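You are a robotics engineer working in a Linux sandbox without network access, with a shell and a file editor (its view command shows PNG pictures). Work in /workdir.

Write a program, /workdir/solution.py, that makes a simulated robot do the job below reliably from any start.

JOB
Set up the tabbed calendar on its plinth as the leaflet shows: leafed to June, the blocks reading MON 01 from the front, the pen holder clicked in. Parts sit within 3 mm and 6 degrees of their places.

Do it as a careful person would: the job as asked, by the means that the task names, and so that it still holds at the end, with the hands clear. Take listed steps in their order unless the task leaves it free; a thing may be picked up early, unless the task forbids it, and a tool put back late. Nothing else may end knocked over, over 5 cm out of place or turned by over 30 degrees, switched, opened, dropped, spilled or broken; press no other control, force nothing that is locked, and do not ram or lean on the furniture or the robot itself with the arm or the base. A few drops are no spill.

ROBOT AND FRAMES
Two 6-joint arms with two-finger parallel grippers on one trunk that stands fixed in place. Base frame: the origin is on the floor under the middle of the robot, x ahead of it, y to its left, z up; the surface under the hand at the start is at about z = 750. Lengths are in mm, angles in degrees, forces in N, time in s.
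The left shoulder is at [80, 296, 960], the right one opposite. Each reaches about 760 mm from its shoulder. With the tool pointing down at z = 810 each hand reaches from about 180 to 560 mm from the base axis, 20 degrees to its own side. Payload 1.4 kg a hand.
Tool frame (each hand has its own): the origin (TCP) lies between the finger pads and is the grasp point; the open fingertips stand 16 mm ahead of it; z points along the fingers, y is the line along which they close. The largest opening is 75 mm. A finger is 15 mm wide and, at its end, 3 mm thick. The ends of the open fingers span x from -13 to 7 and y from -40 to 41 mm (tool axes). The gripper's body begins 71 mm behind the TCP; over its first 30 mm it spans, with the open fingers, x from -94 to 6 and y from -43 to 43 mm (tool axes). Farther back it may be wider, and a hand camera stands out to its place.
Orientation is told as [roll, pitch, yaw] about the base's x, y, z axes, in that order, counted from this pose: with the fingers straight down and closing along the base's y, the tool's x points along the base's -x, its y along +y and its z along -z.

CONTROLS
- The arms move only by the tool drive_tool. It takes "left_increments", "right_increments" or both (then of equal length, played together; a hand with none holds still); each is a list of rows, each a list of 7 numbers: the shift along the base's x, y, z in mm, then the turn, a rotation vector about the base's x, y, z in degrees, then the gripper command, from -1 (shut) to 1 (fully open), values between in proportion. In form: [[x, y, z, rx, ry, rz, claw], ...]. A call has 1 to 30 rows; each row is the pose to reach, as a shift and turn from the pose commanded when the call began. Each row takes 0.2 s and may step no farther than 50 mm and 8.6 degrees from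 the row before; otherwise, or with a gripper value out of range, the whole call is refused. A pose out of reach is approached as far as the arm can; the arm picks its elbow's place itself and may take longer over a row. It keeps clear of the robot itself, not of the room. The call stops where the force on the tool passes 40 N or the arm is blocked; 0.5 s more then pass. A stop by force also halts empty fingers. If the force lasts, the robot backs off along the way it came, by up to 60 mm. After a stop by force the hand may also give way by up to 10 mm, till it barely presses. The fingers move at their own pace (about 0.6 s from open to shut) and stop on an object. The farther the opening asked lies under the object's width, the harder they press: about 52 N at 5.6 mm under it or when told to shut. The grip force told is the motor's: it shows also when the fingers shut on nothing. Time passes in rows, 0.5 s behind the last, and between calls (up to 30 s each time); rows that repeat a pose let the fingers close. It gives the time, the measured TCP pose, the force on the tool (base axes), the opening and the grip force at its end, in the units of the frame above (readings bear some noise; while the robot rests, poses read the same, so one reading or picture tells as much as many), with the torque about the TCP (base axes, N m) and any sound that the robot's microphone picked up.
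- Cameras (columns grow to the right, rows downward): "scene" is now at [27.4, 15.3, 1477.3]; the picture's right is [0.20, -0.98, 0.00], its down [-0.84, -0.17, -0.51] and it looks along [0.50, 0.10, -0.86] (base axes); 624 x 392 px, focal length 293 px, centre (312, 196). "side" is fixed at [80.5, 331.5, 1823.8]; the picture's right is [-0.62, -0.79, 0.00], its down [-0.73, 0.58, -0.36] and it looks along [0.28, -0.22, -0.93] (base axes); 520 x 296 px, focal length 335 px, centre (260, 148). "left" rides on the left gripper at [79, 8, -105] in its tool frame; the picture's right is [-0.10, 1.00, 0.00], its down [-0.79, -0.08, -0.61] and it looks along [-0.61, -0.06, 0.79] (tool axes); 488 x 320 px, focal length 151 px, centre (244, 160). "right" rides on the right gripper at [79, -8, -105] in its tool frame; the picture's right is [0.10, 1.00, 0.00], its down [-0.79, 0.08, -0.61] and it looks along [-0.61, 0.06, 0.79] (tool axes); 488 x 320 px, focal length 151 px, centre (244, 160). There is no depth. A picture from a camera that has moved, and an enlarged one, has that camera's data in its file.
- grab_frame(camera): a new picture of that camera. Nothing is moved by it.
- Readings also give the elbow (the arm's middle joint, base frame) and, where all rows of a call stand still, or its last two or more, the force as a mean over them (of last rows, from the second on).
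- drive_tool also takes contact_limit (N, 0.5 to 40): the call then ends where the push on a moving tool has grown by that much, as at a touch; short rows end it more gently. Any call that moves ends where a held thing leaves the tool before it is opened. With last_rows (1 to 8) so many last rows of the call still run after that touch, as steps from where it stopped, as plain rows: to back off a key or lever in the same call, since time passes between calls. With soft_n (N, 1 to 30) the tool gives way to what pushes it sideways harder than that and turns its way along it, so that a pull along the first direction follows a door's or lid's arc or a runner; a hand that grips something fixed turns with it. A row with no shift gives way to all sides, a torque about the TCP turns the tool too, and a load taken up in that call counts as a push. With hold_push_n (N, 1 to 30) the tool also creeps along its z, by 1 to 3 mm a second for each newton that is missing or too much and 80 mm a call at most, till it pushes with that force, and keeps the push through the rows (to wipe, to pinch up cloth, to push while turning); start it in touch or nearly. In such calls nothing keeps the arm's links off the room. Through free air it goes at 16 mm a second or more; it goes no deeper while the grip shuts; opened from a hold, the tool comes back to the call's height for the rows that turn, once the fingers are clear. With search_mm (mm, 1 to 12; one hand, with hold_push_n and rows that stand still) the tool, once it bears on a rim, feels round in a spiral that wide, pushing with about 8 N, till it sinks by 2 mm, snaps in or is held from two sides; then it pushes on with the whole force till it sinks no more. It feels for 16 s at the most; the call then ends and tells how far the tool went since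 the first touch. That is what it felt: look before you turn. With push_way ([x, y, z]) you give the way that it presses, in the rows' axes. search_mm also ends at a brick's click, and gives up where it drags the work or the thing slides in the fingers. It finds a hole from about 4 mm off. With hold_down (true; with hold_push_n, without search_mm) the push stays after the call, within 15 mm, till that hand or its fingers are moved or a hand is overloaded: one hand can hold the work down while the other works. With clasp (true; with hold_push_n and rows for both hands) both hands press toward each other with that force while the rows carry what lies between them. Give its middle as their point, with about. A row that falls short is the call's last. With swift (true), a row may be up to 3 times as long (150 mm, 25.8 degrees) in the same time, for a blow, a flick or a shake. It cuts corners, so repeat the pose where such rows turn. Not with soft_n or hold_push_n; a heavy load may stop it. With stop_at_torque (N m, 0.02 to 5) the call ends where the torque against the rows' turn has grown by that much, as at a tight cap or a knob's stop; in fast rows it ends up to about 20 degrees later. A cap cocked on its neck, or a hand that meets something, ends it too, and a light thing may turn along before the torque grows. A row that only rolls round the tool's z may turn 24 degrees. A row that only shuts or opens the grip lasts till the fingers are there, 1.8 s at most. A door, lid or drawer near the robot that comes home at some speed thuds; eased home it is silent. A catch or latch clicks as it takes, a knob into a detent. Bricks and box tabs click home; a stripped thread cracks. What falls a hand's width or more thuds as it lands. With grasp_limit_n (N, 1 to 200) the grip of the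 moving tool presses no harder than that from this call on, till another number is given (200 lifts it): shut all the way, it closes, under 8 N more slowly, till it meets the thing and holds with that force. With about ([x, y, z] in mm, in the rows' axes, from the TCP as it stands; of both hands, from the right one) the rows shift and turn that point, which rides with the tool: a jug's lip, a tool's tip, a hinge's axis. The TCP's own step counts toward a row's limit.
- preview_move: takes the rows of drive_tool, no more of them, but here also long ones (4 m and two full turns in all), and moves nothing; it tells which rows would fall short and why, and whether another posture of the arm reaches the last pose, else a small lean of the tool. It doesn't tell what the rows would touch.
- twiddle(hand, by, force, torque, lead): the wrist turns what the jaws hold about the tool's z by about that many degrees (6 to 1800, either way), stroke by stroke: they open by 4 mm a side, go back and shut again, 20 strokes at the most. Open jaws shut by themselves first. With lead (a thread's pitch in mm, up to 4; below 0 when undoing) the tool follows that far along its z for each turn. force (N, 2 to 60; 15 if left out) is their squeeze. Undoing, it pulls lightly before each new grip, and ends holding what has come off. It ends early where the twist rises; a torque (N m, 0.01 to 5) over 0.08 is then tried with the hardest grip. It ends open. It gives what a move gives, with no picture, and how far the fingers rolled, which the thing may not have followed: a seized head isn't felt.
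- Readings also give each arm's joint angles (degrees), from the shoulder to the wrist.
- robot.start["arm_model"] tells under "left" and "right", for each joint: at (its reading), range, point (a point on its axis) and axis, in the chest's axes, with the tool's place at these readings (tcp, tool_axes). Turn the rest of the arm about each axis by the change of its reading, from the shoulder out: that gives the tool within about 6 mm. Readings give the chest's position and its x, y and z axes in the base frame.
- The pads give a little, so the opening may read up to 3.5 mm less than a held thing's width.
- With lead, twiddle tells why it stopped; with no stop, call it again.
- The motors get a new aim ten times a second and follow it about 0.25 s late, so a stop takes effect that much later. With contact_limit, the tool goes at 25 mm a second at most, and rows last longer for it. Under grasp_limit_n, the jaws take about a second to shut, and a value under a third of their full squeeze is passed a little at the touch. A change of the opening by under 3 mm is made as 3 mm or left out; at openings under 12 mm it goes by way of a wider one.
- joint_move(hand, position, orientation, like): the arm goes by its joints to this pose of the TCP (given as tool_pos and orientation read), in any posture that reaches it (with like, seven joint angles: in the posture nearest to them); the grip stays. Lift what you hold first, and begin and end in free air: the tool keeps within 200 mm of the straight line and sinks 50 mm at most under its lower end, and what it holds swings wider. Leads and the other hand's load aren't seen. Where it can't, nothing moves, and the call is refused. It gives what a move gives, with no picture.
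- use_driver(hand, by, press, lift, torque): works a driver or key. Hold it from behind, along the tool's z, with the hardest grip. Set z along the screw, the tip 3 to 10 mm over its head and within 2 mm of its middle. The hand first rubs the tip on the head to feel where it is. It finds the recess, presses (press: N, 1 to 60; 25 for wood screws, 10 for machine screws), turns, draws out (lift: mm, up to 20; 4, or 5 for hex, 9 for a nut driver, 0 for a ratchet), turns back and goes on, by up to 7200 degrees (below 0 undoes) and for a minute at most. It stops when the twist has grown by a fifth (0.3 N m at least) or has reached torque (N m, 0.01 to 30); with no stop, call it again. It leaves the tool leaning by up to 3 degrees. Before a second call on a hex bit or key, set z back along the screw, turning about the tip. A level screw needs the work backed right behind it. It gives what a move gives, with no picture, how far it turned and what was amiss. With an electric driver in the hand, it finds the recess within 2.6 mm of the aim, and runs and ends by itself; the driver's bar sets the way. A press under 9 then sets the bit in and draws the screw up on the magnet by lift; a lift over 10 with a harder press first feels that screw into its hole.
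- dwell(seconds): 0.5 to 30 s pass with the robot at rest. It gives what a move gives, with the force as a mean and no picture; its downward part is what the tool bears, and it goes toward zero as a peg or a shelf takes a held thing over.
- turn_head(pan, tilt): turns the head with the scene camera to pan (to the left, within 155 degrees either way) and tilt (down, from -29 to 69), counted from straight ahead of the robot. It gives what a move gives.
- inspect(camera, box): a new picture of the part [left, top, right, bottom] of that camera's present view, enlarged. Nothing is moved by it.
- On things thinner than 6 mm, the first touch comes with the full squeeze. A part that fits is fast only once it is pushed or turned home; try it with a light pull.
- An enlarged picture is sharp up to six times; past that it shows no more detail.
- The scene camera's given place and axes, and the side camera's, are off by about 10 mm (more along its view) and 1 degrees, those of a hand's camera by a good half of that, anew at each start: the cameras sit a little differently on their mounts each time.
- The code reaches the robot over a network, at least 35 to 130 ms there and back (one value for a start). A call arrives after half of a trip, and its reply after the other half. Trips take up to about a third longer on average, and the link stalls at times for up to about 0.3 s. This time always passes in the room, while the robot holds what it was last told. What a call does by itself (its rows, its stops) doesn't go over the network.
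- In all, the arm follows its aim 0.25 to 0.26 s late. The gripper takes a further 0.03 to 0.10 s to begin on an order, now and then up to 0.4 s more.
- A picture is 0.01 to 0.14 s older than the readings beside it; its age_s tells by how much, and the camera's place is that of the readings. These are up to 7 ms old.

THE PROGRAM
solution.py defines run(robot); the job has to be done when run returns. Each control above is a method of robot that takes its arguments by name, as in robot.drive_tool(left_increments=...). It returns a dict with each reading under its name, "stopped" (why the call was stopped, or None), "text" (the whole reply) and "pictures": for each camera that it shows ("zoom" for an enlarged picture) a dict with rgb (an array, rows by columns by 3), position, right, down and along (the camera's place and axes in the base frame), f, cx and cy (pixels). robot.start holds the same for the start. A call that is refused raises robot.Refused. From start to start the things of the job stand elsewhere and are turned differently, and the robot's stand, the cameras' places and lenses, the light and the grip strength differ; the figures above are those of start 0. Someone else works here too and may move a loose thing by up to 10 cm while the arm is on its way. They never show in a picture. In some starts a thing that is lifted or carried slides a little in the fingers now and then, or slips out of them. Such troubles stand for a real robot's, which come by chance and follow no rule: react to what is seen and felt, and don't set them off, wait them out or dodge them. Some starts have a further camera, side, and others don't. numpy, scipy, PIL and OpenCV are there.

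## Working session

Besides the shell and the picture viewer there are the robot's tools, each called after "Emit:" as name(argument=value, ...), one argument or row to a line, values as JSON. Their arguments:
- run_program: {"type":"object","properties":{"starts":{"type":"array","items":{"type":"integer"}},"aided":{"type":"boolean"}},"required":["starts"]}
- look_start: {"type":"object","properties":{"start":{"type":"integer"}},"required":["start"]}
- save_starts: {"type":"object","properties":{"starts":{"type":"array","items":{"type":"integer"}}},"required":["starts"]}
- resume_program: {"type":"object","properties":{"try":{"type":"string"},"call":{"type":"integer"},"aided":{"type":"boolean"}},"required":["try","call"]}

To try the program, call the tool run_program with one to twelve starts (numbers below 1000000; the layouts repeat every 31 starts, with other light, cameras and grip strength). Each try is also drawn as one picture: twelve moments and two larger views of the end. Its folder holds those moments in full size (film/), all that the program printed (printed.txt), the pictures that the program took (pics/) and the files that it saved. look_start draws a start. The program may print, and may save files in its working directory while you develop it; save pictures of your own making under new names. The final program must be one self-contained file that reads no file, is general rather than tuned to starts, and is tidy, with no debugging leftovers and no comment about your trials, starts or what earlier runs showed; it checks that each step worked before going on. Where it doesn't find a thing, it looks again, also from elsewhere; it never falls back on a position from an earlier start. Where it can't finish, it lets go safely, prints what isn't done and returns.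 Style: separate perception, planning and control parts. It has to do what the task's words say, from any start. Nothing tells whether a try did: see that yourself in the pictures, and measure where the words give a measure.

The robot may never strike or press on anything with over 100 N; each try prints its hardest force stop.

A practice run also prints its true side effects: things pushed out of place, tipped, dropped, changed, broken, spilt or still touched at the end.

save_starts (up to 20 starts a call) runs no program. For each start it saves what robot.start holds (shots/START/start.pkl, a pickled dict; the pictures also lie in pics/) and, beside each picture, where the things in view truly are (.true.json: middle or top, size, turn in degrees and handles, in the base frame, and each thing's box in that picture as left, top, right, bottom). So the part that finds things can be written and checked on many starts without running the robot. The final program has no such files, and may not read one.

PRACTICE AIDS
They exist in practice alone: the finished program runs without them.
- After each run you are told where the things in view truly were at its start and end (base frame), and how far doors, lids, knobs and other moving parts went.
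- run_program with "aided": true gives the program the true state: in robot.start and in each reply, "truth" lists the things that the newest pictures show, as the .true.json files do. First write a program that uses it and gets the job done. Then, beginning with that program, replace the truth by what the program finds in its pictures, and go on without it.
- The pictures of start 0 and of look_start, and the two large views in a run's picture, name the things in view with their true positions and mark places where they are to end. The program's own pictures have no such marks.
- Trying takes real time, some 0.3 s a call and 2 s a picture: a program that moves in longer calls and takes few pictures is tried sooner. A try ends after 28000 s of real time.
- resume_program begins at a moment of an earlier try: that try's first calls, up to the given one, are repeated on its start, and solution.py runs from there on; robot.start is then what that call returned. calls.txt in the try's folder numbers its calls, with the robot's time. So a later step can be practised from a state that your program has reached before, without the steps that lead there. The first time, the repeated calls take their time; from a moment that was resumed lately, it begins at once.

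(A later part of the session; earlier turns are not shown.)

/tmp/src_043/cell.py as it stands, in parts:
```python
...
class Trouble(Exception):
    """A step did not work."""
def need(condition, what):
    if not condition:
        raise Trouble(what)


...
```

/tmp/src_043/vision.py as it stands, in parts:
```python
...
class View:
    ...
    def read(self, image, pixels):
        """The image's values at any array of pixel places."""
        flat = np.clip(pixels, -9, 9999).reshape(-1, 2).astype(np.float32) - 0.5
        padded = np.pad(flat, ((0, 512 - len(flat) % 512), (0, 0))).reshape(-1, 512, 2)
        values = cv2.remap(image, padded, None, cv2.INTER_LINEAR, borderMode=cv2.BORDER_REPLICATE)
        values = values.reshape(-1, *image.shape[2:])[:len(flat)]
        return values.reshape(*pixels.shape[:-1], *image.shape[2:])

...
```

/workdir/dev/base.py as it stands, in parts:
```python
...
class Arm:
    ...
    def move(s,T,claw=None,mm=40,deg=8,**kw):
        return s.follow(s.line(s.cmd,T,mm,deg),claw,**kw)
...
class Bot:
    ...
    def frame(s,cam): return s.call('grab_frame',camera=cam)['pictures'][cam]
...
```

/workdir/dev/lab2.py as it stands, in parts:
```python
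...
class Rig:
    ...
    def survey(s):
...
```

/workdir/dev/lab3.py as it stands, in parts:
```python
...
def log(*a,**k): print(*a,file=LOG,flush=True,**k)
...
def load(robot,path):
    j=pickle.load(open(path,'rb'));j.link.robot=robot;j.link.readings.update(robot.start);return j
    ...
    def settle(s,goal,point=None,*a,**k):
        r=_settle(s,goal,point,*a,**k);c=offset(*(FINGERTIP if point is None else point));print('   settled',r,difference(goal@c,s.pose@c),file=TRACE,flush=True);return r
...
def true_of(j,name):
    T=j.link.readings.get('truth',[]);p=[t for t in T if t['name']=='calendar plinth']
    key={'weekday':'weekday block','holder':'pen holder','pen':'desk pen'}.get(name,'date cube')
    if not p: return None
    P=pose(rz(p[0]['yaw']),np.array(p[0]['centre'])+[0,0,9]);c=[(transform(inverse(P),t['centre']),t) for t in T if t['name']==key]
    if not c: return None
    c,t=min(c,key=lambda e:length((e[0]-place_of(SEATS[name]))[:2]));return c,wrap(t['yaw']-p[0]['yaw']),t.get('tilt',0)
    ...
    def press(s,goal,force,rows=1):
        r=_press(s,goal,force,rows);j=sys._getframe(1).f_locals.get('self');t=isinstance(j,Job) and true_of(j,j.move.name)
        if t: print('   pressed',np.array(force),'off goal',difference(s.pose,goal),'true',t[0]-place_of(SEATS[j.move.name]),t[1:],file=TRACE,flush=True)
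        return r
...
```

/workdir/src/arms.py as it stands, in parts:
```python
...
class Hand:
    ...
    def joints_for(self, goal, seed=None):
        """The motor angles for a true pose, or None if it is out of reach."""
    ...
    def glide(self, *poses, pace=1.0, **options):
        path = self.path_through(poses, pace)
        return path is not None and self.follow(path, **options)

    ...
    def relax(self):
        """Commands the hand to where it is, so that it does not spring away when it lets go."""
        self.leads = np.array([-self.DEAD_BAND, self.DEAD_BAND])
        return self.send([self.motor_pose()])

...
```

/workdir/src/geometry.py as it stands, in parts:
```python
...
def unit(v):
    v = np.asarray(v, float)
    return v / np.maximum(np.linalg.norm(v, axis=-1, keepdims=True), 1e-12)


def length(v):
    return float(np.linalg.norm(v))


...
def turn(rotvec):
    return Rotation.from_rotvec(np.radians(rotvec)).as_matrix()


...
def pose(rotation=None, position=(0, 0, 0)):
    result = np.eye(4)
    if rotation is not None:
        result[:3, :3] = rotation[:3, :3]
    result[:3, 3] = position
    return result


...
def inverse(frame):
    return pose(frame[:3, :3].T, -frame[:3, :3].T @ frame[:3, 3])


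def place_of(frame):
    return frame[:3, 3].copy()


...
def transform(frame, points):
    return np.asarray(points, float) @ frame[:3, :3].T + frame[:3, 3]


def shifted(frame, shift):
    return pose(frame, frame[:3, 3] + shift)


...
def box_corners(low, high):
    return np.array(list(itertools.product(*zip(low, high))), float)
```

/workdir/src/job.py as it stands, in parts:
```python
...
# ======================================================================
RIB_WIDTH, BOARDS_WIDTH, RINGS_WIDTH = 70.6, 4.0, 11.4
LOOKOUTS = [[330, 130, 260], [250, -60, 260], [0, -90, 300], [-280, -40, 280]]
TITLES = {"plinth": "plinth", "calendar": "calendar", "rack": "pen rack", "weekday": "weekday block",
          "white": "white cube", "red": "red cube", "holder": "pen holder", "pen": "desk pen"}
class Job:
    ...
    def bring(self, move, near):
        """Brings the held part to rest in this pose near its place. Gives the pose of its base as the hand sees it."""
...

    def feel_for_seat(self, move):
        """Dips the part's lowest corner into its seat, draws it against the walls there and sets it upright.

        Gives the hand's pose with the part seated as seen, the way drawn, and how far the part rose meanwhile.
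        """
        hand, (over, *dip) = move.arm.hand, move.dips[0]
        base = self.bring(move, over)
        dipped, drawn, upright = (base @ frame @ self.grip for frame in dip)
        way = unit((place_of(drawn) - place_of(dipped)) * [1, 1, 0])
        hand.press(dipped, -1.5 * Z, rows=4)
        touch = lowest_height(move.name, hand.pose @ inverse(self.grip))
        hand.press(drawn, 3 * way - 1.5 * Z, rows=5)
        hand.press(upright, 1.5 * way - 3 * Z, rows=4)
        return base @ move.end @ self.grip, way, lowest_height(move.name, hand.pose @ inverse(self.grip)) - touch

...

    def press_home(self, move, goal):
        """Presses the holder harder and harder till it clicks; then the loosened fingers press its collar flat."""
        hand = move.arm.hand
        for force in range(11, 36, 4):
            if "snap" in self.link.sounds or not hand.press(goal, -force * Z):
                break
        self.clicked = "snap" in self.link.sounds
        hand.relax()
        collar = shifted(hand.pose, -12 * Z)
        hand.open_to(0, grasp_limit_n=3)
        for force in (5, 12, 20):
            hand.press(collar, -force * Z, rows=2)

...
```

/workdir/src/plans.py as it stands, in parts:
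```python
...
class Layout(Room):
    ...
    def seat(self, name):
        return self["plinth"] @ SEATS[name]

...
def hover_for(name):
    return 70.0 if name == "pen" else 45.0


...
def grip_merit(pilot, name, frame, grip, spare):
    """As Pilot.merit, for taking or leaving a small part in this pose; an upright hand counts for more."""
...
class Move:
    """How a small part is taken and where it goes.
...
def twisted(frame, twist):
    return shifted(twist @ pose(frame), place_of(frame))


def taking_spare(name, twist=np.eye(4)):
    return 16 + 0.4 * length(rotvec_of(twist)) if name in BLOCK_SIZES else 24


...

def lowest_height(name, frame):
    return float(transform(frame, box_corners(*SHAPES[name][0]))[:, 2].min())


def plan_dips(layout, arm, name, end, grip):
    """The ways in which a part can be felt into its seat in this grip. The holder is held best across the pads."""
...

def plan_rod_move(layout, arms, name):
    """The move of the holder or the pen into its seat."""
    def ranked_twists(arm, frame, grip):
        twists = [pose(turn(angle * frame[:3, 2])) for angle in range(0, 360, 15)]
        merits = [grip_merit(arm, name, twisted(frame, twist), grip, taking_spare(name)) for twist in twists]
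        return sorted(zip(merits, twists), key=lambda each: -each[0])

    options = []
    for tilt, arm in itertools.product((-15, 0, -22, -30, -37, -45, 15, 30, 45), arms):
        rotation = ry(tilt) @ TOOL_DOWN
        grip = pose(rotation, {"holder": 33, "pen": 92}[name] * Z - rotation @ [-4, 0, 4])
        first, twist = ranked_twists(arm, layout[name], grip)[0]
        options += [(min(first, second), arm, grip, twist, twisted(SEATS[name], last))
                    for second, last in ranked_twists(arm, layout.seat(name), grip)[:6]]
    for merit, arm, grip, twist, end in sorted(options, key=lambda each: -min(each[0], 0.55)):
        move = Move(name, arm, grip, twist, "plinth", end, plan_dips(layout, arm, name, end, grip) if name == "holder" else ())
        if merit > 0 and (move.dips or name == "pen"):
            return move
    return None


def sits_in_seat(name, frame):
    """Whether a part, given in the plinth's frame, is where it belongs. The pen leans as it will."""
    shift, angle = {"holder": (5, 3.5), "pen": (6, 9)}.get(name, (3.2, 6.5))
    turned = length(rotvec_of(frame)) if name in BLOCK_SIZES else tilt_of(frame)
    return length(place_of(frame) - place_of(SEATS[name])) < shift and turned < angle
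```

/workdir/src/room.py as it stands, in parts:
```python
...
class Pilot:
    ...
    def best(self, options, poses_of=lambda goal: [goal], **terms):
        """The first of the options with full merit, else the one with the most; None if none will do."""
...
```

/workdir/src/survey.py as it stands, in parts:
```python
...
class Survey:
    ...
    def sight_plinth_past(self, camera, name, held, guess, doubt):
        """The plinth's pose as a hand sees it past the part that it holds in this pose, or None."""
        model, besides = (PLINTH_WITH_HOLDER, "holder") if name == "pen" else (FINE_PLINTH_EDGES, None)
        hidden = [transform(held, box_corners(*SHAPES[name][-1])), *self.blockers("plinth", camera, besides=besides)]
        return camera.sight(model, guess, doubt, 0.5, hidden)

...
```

```bash
cd /workdir && for s in 1 8 9 6 4; do echo == $s; grep -h "hover holder" runs/049_start$s/log.txt | sed -E 's/ +/ /g; s/\[ /[/g' | cut -c9-150 | head -3;done; cat > /tmp/t3.py <<'E'
from lab3 import *
import glob,re
def state_before(run,key):
    L=[l for l in open(f'/workdir/runs/{run}/log.txt') if l.startswith('## is_seated_'+key)]
    n=re.search(r'call (\d+)',L[0]).group(1);return pickle.load(open(f'/workdir/runs/{run}/state_{n}.pkl','rb'))
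if __name__=='__main__':
  for s in (7,3,2,9,6):
    j=state_before(f'049_start{s}','holder');lay=j.layout;arm=j.right;name='holder'
    print(s,place_of(lay[name]),place_of(lay.seat(name)))
    for tilt in (0,-15,-22,-30,-37,-45):
        rotation = ry(tilt) @ TOOL_DOWN
        grip = pose(rotation, 33 * Z - rotation @ [-4, 0, 4])
        def rk(frame):
            twists = [pose(turn(angle * frame[:3, 2])) for angle in range(0, 360, 15)]
            merits = [grip_merit(arm, name, twisted(frame, twist), grip, taking_spare(name)) for twist in twists]
            return sorted(zip(merits, twists), key=lambda each: -each[0])
        a=rk(lay[name])[0];b=rk(lay.seat(name))[:6]
        G=twisted(lay[name],a[1])@grip;q=arm.hand.joints_for(G);q2=arm.hand.joints_for(shifted(G,45*Z))
        print('  ',tilt,'take %.2f'%a[0],q,q2,'seat',[(round(m,2),len(list(plan_dips(lay,arm,name,twisted(SEATS[name],t),grip)))) for m,t in b[:4]])
E
./py /tmp/t3.py | sed 's/np.float64//g'
```

```text
== 1
 holder right true-believed [3.6 0. 1.3] tilt 15 15 toolz [-0.3 0.2 -0.9] grip [-1. -0.6 1.8 0.4 0.3 0. ] call 342
 holder right true-believed [5.7 1.1 0.2] tilt 18 15 toolz [-0.5 -0. -0.9] grip [-1. -0.7 1.8 0.5 0.5 0. ] call 367
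== 8
 holder right true-believed [0.5 0.6 -2. ] tilt 16 15 toolz [-0. 0.3 -1. ] grip [-0.2 0.3 -3.4 -0.1 -1.2 0. ] call 344
== 9
 holder right true-believed [2.3 -3.1 -5.2] tilt 16 14 toolz [-0.2 0.7 -0.7] grip [-14.5 1.2 -2.1 -0.3 -6.2 0.1] call 361
 holder right true-believed [2.8 -1.8 -7.2] tilt 17 15 toolz [0.2 0.7 -0.7] grip [-14.1 1.2 -2.2 -0.3 -5.9 0. ] call 380
 holder right true-believed [1.5 -9. -12.7] tilt 25 15 toolz [0. 0.9 -0.5] grip [-18.9 0.6 -1.5 -0.6 -8.1 0.1] call 402
== 6
 holder right true-believed [-1. 0.7 -2.2] tilt 16 15 toolz [-0. 0.7 -0.8] grip [1.9 -0. -5.5 0.1 -1.9 -0. ] call 295
 holder right true-believed [1.3 1.4 -2.9] tilt 14 14 toolz [0.3 0.6 -0.8] grip [2. -0.1 -5.5 0.2 -1.6 -0. ] call 317
 holder right true-believed [1.3 3.3 -2.3] tilt 16 15 toolz [0.2 0.8 -0.6] grip [2. -0.1 -5.5 0.2 -1.7 -0. ] call 337
== 4
 holder right true-believed [-2.5 -1.2 2.6] tilt 16 15 toolz [-0.1 0.2 -1. ] grip [-0.2 -0. 0.5 -0. 1.3 -0. ] call 527
 holder right true-believed [-3.5 -2.3 3.1] tilt 16 15 toolz [-0.3 -0.1 -1. ] grip [-0.4 -0.1 0.7 -0.1 1.4 -0. ] call 546
7 [ 541.  -185.2  779.2] [413.7 -86.7 763. ]
   0 take 0.23 [  16.7   58.    55.8   71.    89.7 -101.5] [  16.7   56.3   48.7   79.8   89.7 -101.5] seat [(0.73, 2), ((0.65), 2), ((0.2), 3), ((0.11), 2)]
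   -15 take 0.59 [ 11.8  55.9  58.9  59.8  78.6 -45.5] [ 11.8  54.   52.1  68.5  78.6 -45.5] seat [((0.28), 2), ((0.21), 2), ((0.13), 2), ((0.1), 2)]
   -22 take 0.47 [13.  47.  76.9 39.4 94.5 13.6] [13.  43.8 72.  47.5 94.5 13.6] seat [((0.57), 2), ((0.45), 3), ((0.38), 3), ((0.36), 2)]
   -30 take 0.46 [13.6 41.2 89.9 24.4 96.4 13.4] [13.6 37.1 85.8 32.6 96.4 13.4] seat [(0.85, 3), (0.85, 3), (0.85, 3), ((0.73), 3)]
   -37 take 0.52 [ 19.6  47.2  79.4  40.2 122.7  60.8] [ 19.6  43.6  75.1  48.1 122.7  60.8] seat [(0.82, 3), (0.81, 3), (0.81, 3), (0.81, 3)]
   -45 take 0.77 [ 20.4  40.3  97.3  14.6 122.7  41.9] [ 20.4  35.3  94.2  22.7 122.7  41.9] seat [(0.78, 2), (0.78, 3), (0.78, 3), (0.77, 3)]
3 [ 580.6 -183.   779.3] [454.5 -82.3 763. ]
   0 take -0.16 [  8.1  64.   43.4  70.4  91.  113.9] [  8.1  64.6  32.1  81.2  91.  113.9] seat [((0.67), 2), (0.65, 2), ((0.21), 2), ((0.08), 2)]
   -15 take 0.44 [12.2 61.  48.8 53.4 94.  12.7] [12.2 60.5 39.5 63.2 94.  12.7] seat [((0.27), 2), ((0.24), 2), ((0.19), 2), ((0.03), 2)]
   -22 take 0.43 [12.7 52.3 66.3 37.7 95.5 12.7] [12.7 49.9 60.3 46.2 95.5 12.7] seat [((0.56), 2), ((0.42), 3), ((0.42), 2), ((0.4), 3)]
   -30 take 0.42 [13.3 45.5 81.1 21.9 97.4 12.5] [13.3 42.  76.5 30.  97.4 12.5] seat [(0.85, 3), (0.85, 3), (0.85, 3), ((0.75), 3)]
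   -37 take 0.76 [ 19.   51.8  69.9  37.5 123.6  59.4] [ 19.   48.8  64.8  45.6 123.6  59.4] seat [(0.81, 3), (0.81, 3), (0.81, 3), (0.81, 3)]
   -45 take 0.72 [ 19.7  43.8  89.8  11.2 123.4  40.7] [ 19.7  39.3  86.3  19.2 123.4  40.7] seat [(0.78, 3), (0.77, 2), (0.77, 3), (0.77, 3)]
2 [ 547.9 -309.2  778.6] [ 419.1 -207.4  763. ]
   0 take 0.35 [   3.    54.9   61.5   67.2   92.3 -107.3] [   3.    53.1   54.6   75.9   92.3 -107.3] seat [((0.82), 2), ((0.78), 3), ((0.77), 3), ((0.48), 3)]
   -15 take 0.58 [ -2.1  54.6  61.2  61.   79.  -66.6] [ -2.1  52.8  54.1  69.8  79.  -66.6] seat [((0.29), 3), ((0.19), 2), ((0.04), 2), ((0.04), 3)]
   -22 take 0.48 [-1.7 44.3 81.4 35.9 91.2 -6.8] [-1.7 41.2 76.2 44.3 91.2 -6.8] seat [((0.58), 3), ((0.54), 2), ((0.42), 2), ((0.41), 3)]
   -30 take 0.47 [-1.8 38.4 94.1 21.1 90.8 -6.7] [-1.8 34.4 89.7 29.6 90.8 -6.7] seat [(0.85, 3), (0.85, 3), (0.85, 3), ((0.76), 3)]
   -37 take 0.76 [  4.6  39.9  93.   24.1 119.   37.9] [  4.6  35.7  88.8  32.5 119.   37.9] seat [(0.81, 3), (0.81, 3), (0.81, 3), (0.81, 3)]
   -45 take 0.78 [  6.8  37.7 100.8  12.7 125.3  36.7] [  6.8  32.8  97.3  21.1 125.3  36.7] seat [(0.77, 2), (0.77, 3), (0.77, 3), (0.77, 3)]
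9 [ 543.  -200.1  779.2] [415.  -97.6 763. ]
   0 take 0.51 [ 16.7  55.9  59.   65.1  90.7 -92.3] [ 16.7  54.   52.2  73.8  90.7 -92.3] seat [((0.68), 2), (0.56, 2), ((0.21), 3), (0.16, 1)]
   -15 take 0.83 [ 11.4  52.8  63.9  56.7  77.2 -66.8] [ 11.4  50.7  57.5  65.3  77.2 -66.8] seat [((0.3), 2), ((0.21), 2), ((0.13), 2), ((0.09), 2)]
   -22 take 0.45 [  8.9  53.5  62.9  60.3  68.9 -84.4] [  8.9  51.4  56.5  68.9  68.9 -84.4] seat [((0.58), 2), ((0.45), 3), ((0.38), 3), ((0.36), 2)]
   -30 take 0.43 [13.3 37.8 95.2 17.7 96.9  7.7] [13.3 33.5 91.  26.1 96.9  7.7] seat [(0.85, 3), (0.85, 3), (0.85, 3), ((0.74), 3)]
   -37 take 0.77 [ 19.4  43.2  85.9  32.5 123.4  55. ] [ 19.4  39.4  81.6  40.6 123.4  55. ] seat [(0.82, 3), (0.81, 3), (0.81, 3), (0.81, 3)]
   -45 take 0.77 [ 22.   42.   91.5  24.6 131.   54.8] [ 22.   37.5  87.9  32.7 131.   54.8] seat [(0.78, 2), (0.78, 3), (0.78, 3), (0.78, 3)]
6 [ 573.2 -188.   779.3] [446.  -88.1 763. ]
   0 take -0.21 [  7.6  65.   41.5  73.   90.7 114.3] [  7.6  66.3  28.5  84.5  90.7 114.3] seat [(0.66, 2), ((0.58), 2), ((0.17), 2), ((0.13), 2)]
   -15 take 0.35 [11.8 61.7 47.4 55.6 93.6 12.9] [11.8 61.6 37.4 65.7 93.6 12.9] seat [((0.24), 2), ((0.21), 2), ((0.14), 2), ((0.09), 2)]
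   -22 take 0.47 [12.2 52.8 65.4 39.6 95.1 12.8] [12.2 50.4 59.4 48.  95.1 12.8] seat [((0.6), 2), ((0.43), 3), ((0.39), 3), ((0.37), 2)]
   -30 take 0.46 [12.8 45.8 80.6 23.5 96.9 12.5] [12.8 42.4 76.  31.6 96.9 12.5] seat [(0.85, 3), (0.85, 3), (0.85, 3), ((0.76), 3)]
   -37 take 0.80 [ 18.5  52.1  69.5  38.9 123.2  59.3] [ 18.5  49.2  64.5  47.  123.2  59.3] seat [(0.81, 3), (0.81, 3), (0.81, 3), (0.81, 3)]
   -45 take 0.76 [ 19.1  44.   89.7  12.3 122.8  40.5] [ 19.1  39.5  86.2  20.2 122.8  40.5] seat [(0.77, 2), (0.77, 3), (0.77, 3), (0.77, 3)]/tmp/t3.py:5: DeprecationWarning: Pickle, copy, and deepcopy support will be removed from itertools in Python 3.14.
  n=re.search(r'call (\d+)',L[0]).group(1);return pickle.load(open(f'/workdir/runs/{run}/state_{n}.pkl','rb'))
```

```bash
cd /workdir && cat > /tmp/t4.py <<'E'
from lab3 import *
import glob,re,warnings
warnings.simplefilter('ignore')
for f in sorted(glob.glob('/workdir/runs/04[5-9]*/log.txt')):
    L=open(f).read().split('\n');d=os.path.dirname(f)
    for k,l in enumerate(L):
        if l.startswith('## hover holder'):
            n=int(l.split()[-1])
            try: j=pickle.load(open(f'{d}/hover_{n}.pkl','rb'))
            except Exception as e: continue
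            t=true_of(j,'holder');H=inverse(j.base_seen)@j.move.arm.hand.pose;b=H@inverse(j.grip);e=t[0]-transform(b,[0,0,28])
            cam=inverse(j.base_seen)@j.move.arm.camera.pose;ray=unit(transform(b,[0,0,10])-place_of(cam))
            if abs(j.move.grip[2,2])<.9 : continue
            print(d[-10:],n,'e',e,'tool',e@H[:3,:3],'along ray %.1f'%(e@ray),'ray',ray,[x.split(']')[0][2:]+':'+' '.join(x.split()[2:4]) for x in L[k-3:k]])
E
./py /tmp/t4.py; grep -B3 "hover holder" runs/049_start1/log.txt | cut -c1-130
```

```text
45_start13 35 e [ 0.3 -0.1  0.4] tool [-0.3 -0.  -0.5] along ray -0.3 ray [ 0.5  0.3 -0.8] ['20:0.9 19', '21:0.98 44', '22:1.0 18']
47_start12 468 e [ 2.1  0.9 -3.6] tool [2.1 1.7 3.3] along ray 1.7 ray [-0.5 -0.2 -0.8] ['134:0.83 19', '135:0.68 48', '136:0.85 50']
47_start15 362 e [-1.3  0.1  0.3] tool [ 1.2  0.5 -0.2] along ray -0.8 ray [ 0.4  0.4 -0.8] ['107:0.91 21', '108:1.0 45', '109:0.73 46']
047_start5 326 e [ 0.   1.4 -1.3] tool [ 1.  -0.6  1.5] along ray 0.7 ray [-0.5 -0.2 -0.8] ['105:0.89 17', '106:0.67 60', '107:0.78 46']
049_start1 342 e [3.6 0.  1.3] tool [ 3.2 -0.3 -2.1] along ray -3.5 ray [-0.7  0.1 -0.7] ['109:0.91 21', '110:0.62 54', '111:0.63 54']
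049_start1 367 e [5.7 1.1 0.2] tool [ 4.8 -1.  -3. ] along ray -5.1 ray [-0.9 -0.1 -0.5] ['115:0.96 22', '116:0.63 55', '117:0.63 55']
049_start4 527 e [-2.5 -1.2  2.6] tool [ 2.8  0.1 -2.6] along ray -3.7 ray [ 0.4  0.4 -0.8] ['308:0.86 18', '309:0.91 41', '310:0.68 43']
049_start4 546 e [-3.5 -2.3  3.1] tool [ 4.7 -1.3 -1.8] along ray -4.2 ray [ 0.3  0.1 -1. ] ['314:0.86 18', '315:0.88 42', '316:0.94 33']
049_start8 344 e [ 0.5  0.6 -2. ] tool [-0.6 -0.   2. ] along ray 2.0 ray [ 0.5  0.4 -0.8] ['131:0.8 16', '132:0.98 44', '133:0.77 49']
 [109] measure_grip 0.91 21 [-0.2 -0.   0.3  0.1 -0.1 -0. ] sp [0.2 0.2 0.3]
 [110] sight_plinth_past_holder 0.62 54 [-1.9  2.  -0.5  0.3 -0.2 -0. ] sp [0.3 0.2 0.8]
 [111] sight_plinth_past_holder 0.63 54 [ 2.2 -2.1  0.1 -0.1 -0.  -0.2] sp [0.3 0.2 0.4]
## hover holder right true-believed [3.6 0.  1.3] tilt 15 15 toolz [-0.3  0.2 -0.9] grip [-1.  -0.6  1.8  0.4  0.3  0. ] call 342
--
 [115] measure_grip 0.96 22 [-0.1  0.  -0.   0.  -0.2 -0. ] sp [0.2 0.2 0.3]
 [116] sight_plinth_past_holder 0.63 55 [-2.   1.8 -0.6  0.3 -0.1  0. ] sp [0.3 0.2 0.8]
 [117] sight_plinth_past_holder 0.63 55 [ 1.7 -1.8  0.3 -0.1  0.2 -0.2] sp [0.2 0.2 0.3]
## hover holder right true-believed [5.7 1.1 0.2] tilt 18 15 toolz [-0.5 -0.  -0.9] grip [-1.  -0.7  1.8  0.5  0.5  0. ] call 367
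```

```bash
cd /workdir && ./tr 049_start6 338 346 | cut -c1-130; echo; grep -a "^## " runs/049_start9/log.txt | grep -a "holder" | sed -E 's/ +/ /g; s/\[ /[/g' | cut -c1-110 | tail -12 | grep -v is_seated;  for s in 1 4; do echo == $s; for c in $(grep -h "hover holder" runs/049_start$s/log.txt | awk '{print $NF}'); do ./tr 049_start$s $((c+1)) $((c+4)) | grep -a "pressed\|snap" | cut -c1-120; echo; done; done
```

```text
338 430.4 r 4 press/press [450.5, -94.4, 804.2] [2.9, -54.7, -18.0] w 17.7 53.0 F [-3.4, -1.3, 7.2] 
 pressed [-0. -0. -1.5] off goal [0.1 -1. 5.4 -0.3 -0.3 -0. ] true [0.9 3.4 38. ] (30.0, 17)
339 432.0 r 5 press/press [439.1, -88.7, 800.3] [3.0, -54.8, -17.9] w 17.7 53.1 F [3.6, -0.4, 3.6] 
 pressed [-2.9 0.7 -1.5] off goal [0.3 1.7 2.2 -0.3 -0.4 0.2] true [-2.1 -6.6 34. ] (30.0, 17)
340 433.4 r 4 press/press [447.3, -92.2, 800.9] [1.8, -39.8, -16.5] w 17.7 53.9 F [-3.1, -2.8, 3.9] 
 pressed [-1.5 0.4 -3. ] off goal [-0.2 0.4 2.1 -0.2 -0.3 0.7] true [-0.1 -0.6 34. ] (32.0, 2)
341 434.6 r 3 press/press [447.4, -93.1, 798.6] [1.7, -39.8, -16.8] w 17.7 52.8 F [-1.9, 0.1, 12.4] 
 pressed [-0. -0. -7.] off goal [-0.6 -0.7 5.3 -0.3 -0.2 0.3] true [0.9 -0.6 33. ] (32.0, 2)
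342 435.7 r 2 confirm_sunk/relax [448.2, -92.4, 800.4] [1.7, -40.2, -16.8] w 17.7 53.2 F [-2.0, -0.9, 2.4] 
343 437.0 r 4 confirm_sunk/glide [442.1, -90.0, 831.7] [2.1, -38.2, -16.4] w 17.7 53.5 F [0.5, 1.1, -7.5] 
346 441.2 r 17 park/go [401.1, -424.4, 1031.3] [1.7, -39.1, -16.1] w 17.7 53.4 F [-1.9, 2.4, -3.3] 

## hover holder right true-believed [1. -9. -4.9] tilt 17 15 toolz [-0.2 0.7 -0.7] grip [-18.6 0.2 -1.5 -0.5 -
## TROUBLE seat_holder the pen holder did not sink into its place call 427 t 547.1 [36.0, 17.6]
## hover holder right true-believed [3.9 -8.1 -4.9] tilt 17 15 toolz [0.2 0.7 -0.7] grip [-18.3 -0.2 -1.8 -0.5
## TROUBLE seat_holder the pen holder did not sink into its place call 449 t 571.9 [36.0, 17.6]
## hover holder right true-believed [1.4 -10. -12.5] tilt 24 15 toolz [0. 0.9 -0.5] grip [-18.2 -0.4 -1.8 -0.4
## TROUBLE seat_holder the pen holder did not sink into its place call 476 t 601.8 [36.0, 17.6]
## TROUBLE seat_holder there is no way for the pen holder call 481 t 607.6 [36.0, 0.0]
== 1
 pressed [-0. -0. -1.5] off goal [-2.8 -1. 0.9 -0.1 0.7 -0.2] true [5.2 -3. 38. ] (15.0, 15)
 pressed [-3. 0.2 -1.5] off goal [-2.4 3.3 2.2 0.5 0.5 0.3] true [3.8 -12.1 38. ] (15.0, 15)
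 pressed [-1.5 0.1 -3. ] off goal [-5.1 1.2 2.2 -0.1 0.8 0.3] true [3.5 -7.2 38. ] (15.0, 3)
 pressed [-0. -0. -7.] off goal [-1.1 0.8 6.7 -0.2 0.7 -0.1] true [3.5 -7.2 38. ] (15.0, 3)

 pressed [-0. -0. -1.5] off goal [-2. -1.8 -0.6 -0.3 0.1 -0.1] true [7. -0.9 35. ] (15.0, 18)
 pressed [-0.2 -3. -1.5] off goal [-0.2 4.6 -0.2 0.5 -0.2 0.7] true [10. -0.7 35. ] (17.0, 19)
 pressed [-0.1 -1.5 -3. ] off goal [-0.9 3. -1. 0.9 0.4 0.5] true [3. -0.2 35. ] (15.0, 5)
 pressed [-0. -0. -7.] off goal [-1.5 2.6 1.8 0.7 0.1 0.6] true [2. -0.2 33. ] (15.0, 4)

== 4
 pressed [-0. -0. -1.5] off goal [-2. -1.4 -0.2 -0.6 0.6 -0. ] true [-1.1 -3.9 37. ] (-165.0, 15)
 pressed [-2.9 -0.8 -1.5] off goal [-8.2 -1.7 1.4 -0.6 1.3 0.4] true [1.6 -21. 38. ] (-165.0, 14)
 pressed [-1.4 -0.4 -3. ] off goal [-10.1 -1.8 2. -0.4 2.3 0.4] true [-0.3 -14.9 38. ] (-165.0, 2)
 pressed [-0. -0. -7.] off goal [-1.3 -1.4 6.7 -0.2 0.8 0.3] true [-0.3 -14.9 38. ] (-165.0, 1)

 pressed [-0. -0. -1.5] off goal [-0.8 -2.3 0.4 -0.5 0.4 0.1] true [-1.1 -2.9 38. ] (-165.0, 15)
 pressed [0.8 -2.9 -1.5] off goal [0.3 -1.3 -1.9 -0.5 0.1 0.2] true [8. 0.9 35. ] (-165.0, 16)
 pressed [0.4 -1.4 -3. ] off goal [0.8 -1.5 -0.5 -0.4 -0.4 -0.1] true [1. -1. 35.] (-165.0, 1)
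 pressed [-0. -0. -7.] off goal [-0.3 -0.9 1.3 -0.3 -0.3 0.1] true [1. -1. 33.] (-165.0, 1)
```

```bash
cd /workdir && python3 - <<'E'
p='src/plans.py';s=open(p).read()
s=s.replace('''def lowest_height(name, frame):
    return float(transform(frame, box_corners(*SHAPES[name][0]))[:, 2].min())
''','''def drawing_way(dip):
    return unit((place_of(dip[2]) - place_of(dip[1])) * [1, 1, 0])


def lowest_height(name, frame):
    if name == "holder":
        return float(frame[2, 3] - PEG_RADIUS * length(frame[:2, 2]))
    return float(transform(frame, box_corners(*SHAPES[name][0]))[:, 2].min())
''')
old=s[s.index('def plan_rod_move'):s.index('def sits_in_seat')]
new='''def plan_rod_move(layout, arms, name):
    """The move of the holder or the pen into its seat. An upright hand sees and holds them best."""
    def ranked_twists(arm, frame, grip):
        twists = [pose(turn(angle * frame[:3, 2])) for angle in range(0, 360, 15)]
        merits = [grip_merit(arm, name, twisted(frame, twist), grip, taking_spare(name)) for twist in twists]
        return sorted(zip(merits, twists), key=lambda each: -each[0])

    options = []
    for tilt, arm in itertools.product((0, -8, -15, -22, -30, -37, -45, 15, 30, 45), arms):
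        rotation = ry(tilt) @ TOOL_DOWN
        grip = pose(rotation, {"holder": 33, "pen": 92}[name] * Z - rotation @ [-4, 0, 4])
        first, twist = ranked_twists(arm, layout[name], grip)[0]
        options += [(min(first, second, 0.4) - abs(tilt) / 150, arm, grip, twist, twisted(SEATS[name], last))
                    for second, last in ranked_twists(arm, layout.seat(name), grip)[:6] if min(first, second) > 0]
    for _, arm, grip, twist, end in sorted(options, key=lambda each: -each[0]):
        move = Move(name, arm, grip, twist, "plinth", end, plan_dips(layout, arm, name, end, grip) if name == "holder" else ())
        if move.dips or name == "pen":
            return move
    return None


'''
s=s.replace(old,new);open(p,'w').write(s)
p='src/job.py';s=open(p).read()
old=s[s.index('    def feel_for_seat'):s.index('    def press_home')]
new='''    def feel_for_seat(self, move, base):
        """Dips the part's lowest corner into its seat, draws it against the walls there and sets it upright.

        Gives the way drawn, and how far the part rose meanwhile.
        """
        hand, way = move.arm.hand, base[:3, :3] @ drawing_way(move.dips[0])
        dipped, drawn, upright = (base @ frame @ self.grip for frame in move.dips[0][1:])
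        hand.press(dipped, -1.5 * Z, rows=4)
        touch = lowest_height(move.name, hand.pose @ inverse(self.grip))
        hand.press(drawn, 3 * way - 1.5 * Z, rows=5)
        hand.press(upright, 1.5 * way - 3 * Z, rows=4)
        return way, lowest_height(move.name, hand.pose @ inverse(self.grip)) - touch

    def lift_off(self, move, height):
        """Lifts a part that missed its seat; the next try draws it another way."""
        move.dips.append(move.dips.pop(0))
        move.arm.hand.relax()
        move.arm.hand.glide(shifted(move.arm.hand.pose, height * Z), pace=0.3)

    def put_in_pocket(self, move):
        hand = move.arm.hand
        way, rise = self.feel_for_seat(move, self.bring(move, move.dips[0][0]))
        if rise > 1.5:
            self.lift_off(move, hover_for(move.name))
            raise Trouble(f"the {TITLES[move.name]} did not sink into its pocket")
        middle = shifted(hand.pose, -2.2 * way)
        hand.relax()
        hand.glide(shifted(middle, 1.5 * Z), learn=False)
        hand.press(middle, -1.5 * Z)

    def touch_plinth(self, move, near):
        """Sets the holder down on the plinth's top from this pose, and lifts it again.

        Gives the plinth's pose, put right along the line of sight, where the camera tells it least well.
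        """
        hand, base = move.arm.hand, self.bring(move, near)
        hand.press(shifted(base @ near @ self.grip, -12 * Z), -1.5 * Z, rows=5)
        held = hand.pose @ inverse(self.grip)
        sight = place_of(held) - place_of(move.arm.camera.pose)
        base = shifted(base, sight * (lowest_height(move.name, inverse(base) @ held) + TOUCH_GIVE) / sight[2])
        hand.glide(base @ near @ self.grip, pace=0.25, learn=False)
        return base

    def plug_in(self, move):
        hand, over = move.arm.hand, move.dips[0][0]
        base = self.touch_plinth(move, shifted(over, -9 * drawing_way(move.dips[0])))
        over, seen = (base @ frame @ self.grip for frame in (shifted(over, -2.5 * Z), move.end))
        hand.glide(over, pace=0.25)
        hand.settle(over, place_of(inverse(self.grip)))
        self.link.sounds = ""
        way, _ = self.feel_for_seat(move, base)
        felt = pose(seen, [*(place_of(hand.pose) - 0.7 * way)[:2], seen[2, 3]])
        hand.press(felt, -7 * Z, rows=3)
        if "snap" not in self.link.sounds and hand.pose[2, 3] > felt[2, 3] + 0.62 * PEG_LENGTH:
            self.lift_off(move, 25)
            stayed = self.survey.sight_plinth_past(move.arm.camera, move.name, hand.pose @ inverse(self.grip), base, (3, 3, 3, 0.7, 0.7, 1))
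            need(stayed is None or stayed[2, 3] > base[2, 3] + 6, "the pen holder did not sink into its hole")
            hand.press(felt, -7 * Z, rows=10)
        self.press_home(move, felt)

'''
s=s.replace(old,new)
s=s.replace("RIB_WIDTH, BOARDS_WIDTH, RINGS_WIDTH = 70.6, 4.0, 11.4\n","RIB_WIDTH, BOARDS_WIDTH, RINGS_WIDTH = 70.6, 4.0, 11.4\nTOUCH_GIVE = 1.2\n")
open(p,'w').write(s)
E
cat >> dev/lab3.py <<'E'
if '/runs/' in os.getcwd():
    _touch=Job.touch_plinth
    def touch_plinth(j,move,near):
        base=_touch(j,move,near);t=true_of(j,move.name)
        if t: log('## touched true-believed',t[0]-transform(inverse(base)@move.arm.hand.pose@inverse(j.grip),[0,0,28]),'shift',place_of(base)-place_of(j.base_seen),'call',j.link.robot._n-1)
        return base
    Job.touch_plinth=touch_plinth
E
./sm 049_start4 | cut -c1-125 | sed -n '3,40p' | grep -v "nudge\|centred\|hover holder" | head -24; grep -a -n -B4 "TROUBLE" runs/049_start4/log.txt | grep -av "^--" | cut -c1-110 | sed -n '1,5p;11,20p'
```

```text
calendar_stands True [0.6 1.9 0. ] m0 call 110 t 145.4 cale[0.8 3. -0.8] 0/76
shows_june True [-1.4 -1.1 0. ] m5 call 164 t 243.5 cale[-1.2 -1. -0.8] 0/76
TROUBLE seat_weekday the weekday block is not where it was call 180 t 262.5 [0.0, 75.0]
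hover weekday right true-believed [-0.4 1. -0.2] tilt 9 9 toolz [-0.2 0.1 -1. ] grip [-0.5 0. -1.2 -0.2 0.3 -0.2] call 211
TROUBLE is_seated_weekday the weekday block is nowhere to be seen call 263 t 361.5 [0.0, 36.1]
is_seated_weekday False [-3. -2.2 -1.8 -4.2 1.2 0.6] call 290
TROUBLE seat_weekday the weekday block is not where it was call 294 t 401.5 [0.0, 75.0]
is_seated_weekday False [-2.9 -1.4 -2.3 -3.2 -0.8 0.3] call 326
TROUBLE seat_weekday the weekday block is not where it was call 330 t 448.3 [0.0, 75.0]
is_seated_weekday False [-3. -1.3 -2.9 -2.8 -0.6 0.3] call 362
TROUBLE seat_weekday the weekday block is not where it was call 366 t 495.1 [0.0, 75.0]
is_seated_weekday False [-3.1 -2.3 -1.2 -4.4 -1. 0.2] call 398
TROUBLE seat_weekday the weekday block is not where it was call 402 t 541.5 [0.0, 75.0]
is_seated_weekday False [-3.6 -1.8 -2.2 -2.9 -0.7 0.4] call 434
hover white right true-believed [-0.4 -0.3 0.4] tilt 11 12 toolz [0.1 0.6 -0.8] grip [-0.4 1.6 -1.8 1.5 0.1 -0.1] call 457
is_seated_white True [-0.3 -0.7 0.2 0.2 -0.9 -0.6] call 470
hover red right true-believed [-1.5 -0.2 -1.4] tilt 12 11 toolz [-0.1 0.6 -0.8] grip [-0.2 -1.2 0.2 -0.3 0.1 -0.1] call 492
is_seated_red True [-0.1 -0.7 0. -2.5 -0.6 -0.3] call 504
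TROUBLE seat_holder the pen holder did not sink into its place call 533 t 701.3 [0.0, 17.3]
is_seated_holder True [0.7 0.7 0.6 0.7 -0.1 -0. ] call 564
hover pen right true-believed [2.2 -1.1 -1. ] tilt 1 0 toolz [-0.3 0.1 -1. ] grip [-1.1 -0. -2.8 0.1 -0.9 0. ] call 594
is_seated_pen True [1.3 0.8 0.3 0.3 -1.7 -0. ] call 604
shows_june True [-1.2 -1. 0. ] m5 call 605 t 780.7 cube[-0.4 -0.2 -0.3] 0/0 cale[-1.2 -1. -0.8] 0/76 bloc[-0.5 -0.2 -0.3] 0/0
is_seated_weekday False [-3.5 -0.7 -3.9 -2.4 0.4 0.4] call 632
88- [67] sight_large_plinth 0.75 89 [ 0. -0.  0. -0. -0. -0.] sp [0.1 0.1 0.2]
89- [68] sight_block_weekday 0.9 54 [ 0.2 -0.2 -0.4  0.2 -0.   0.1] sp [0.3 0.3 0.5]
90-## is_seated_weekday False [360.   -2.1 -13.2  -0.1  -0.4  -3. ] call 177 t 257.1 cale[-1.2 -1.  -0.8] 0/76
91- [69] sight_block_weekday 0.0 0 [0. 0. 0. 0. 0. 0.] sp [6.5 6.4 4.5]
92:## TROUBLE seat_weekday the weekday block is not where it was call 180 t 262.5 [0.0, 75.0]
178- [154] sight_block_weekday 0.0 0 [0. 0. 0. 0. 0. 0.] sp [6.8 6.2 5. ]
179- [155] sight_block_weekday 0.78 29 [-2.8  2.4 -0.2  2.4  5.   1. ] sp [0.2 0.2 0.6]
180-## is_seated_weekday False [-3.  -2.2 -1.8 -4.2  1.2  0.6] call 290 t 394.3 cale[-1.2 -1.  -0.8] 0/76 bloc
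181- [156] sight_block_weekday 0.63 24 [ 0.4 -3.4  0.9 -1.1 -5.3 -0.9] sp [0.3 0.1 0.2]
182:## TROUBLE seat_weekday the weekday block is not where it was call 294 t 401.5 [0.0, 75.0]
210- [186] sight_block_weekday 0.0 0 [0. 0. 0. 0. 0. 0.] sp [6.7 6.2 4.9]
211- [187] sight_block_weekday 0.88 36 [ 0.8 -0.2 -0.4 -2.3 -1.1 -0.3] sp [0.3 0.2 0.7]
212-## is_seated_weekday False [-2.9 -1.4 -2.3 -3.2 -0.8  0.3] call 326 t 441.3 cale[-1.2 -1.  -0.8] 0/76 bloc
213- [188] sight_block_weekday 0.66 25 [-1.1 -4.1  1.7  0.4 -4.7 -0.8] sp [0.3 0.1 0.2]
214:## TROUBLE seat_weekday the weekday block is not where it was call 330 t 448.3 [0.0, 75.0]
```

```bash
cd /workdir && ls && wc -l src/* && df -h . | tail -1 && ls runs | tail -30
```

```text
build.py
dbg
dev
final.py
mont.py
pics
py
rs
runs
shots
show
sm
solution.py
src
start0
tr
      0 src/__pycache__
    302 src/arms.py
    107 src/cell.py
    108 src/eyes.py
    121 src/geometry.py
      6 src/header.txt
    468 src/job.py
    258 src/parts.py
    361 src/plans.py
    186 src/room.py
    211 src/survey.py
    401 src/vision.py
   2529 totalwc: src/__pycache__: Is a directory
```

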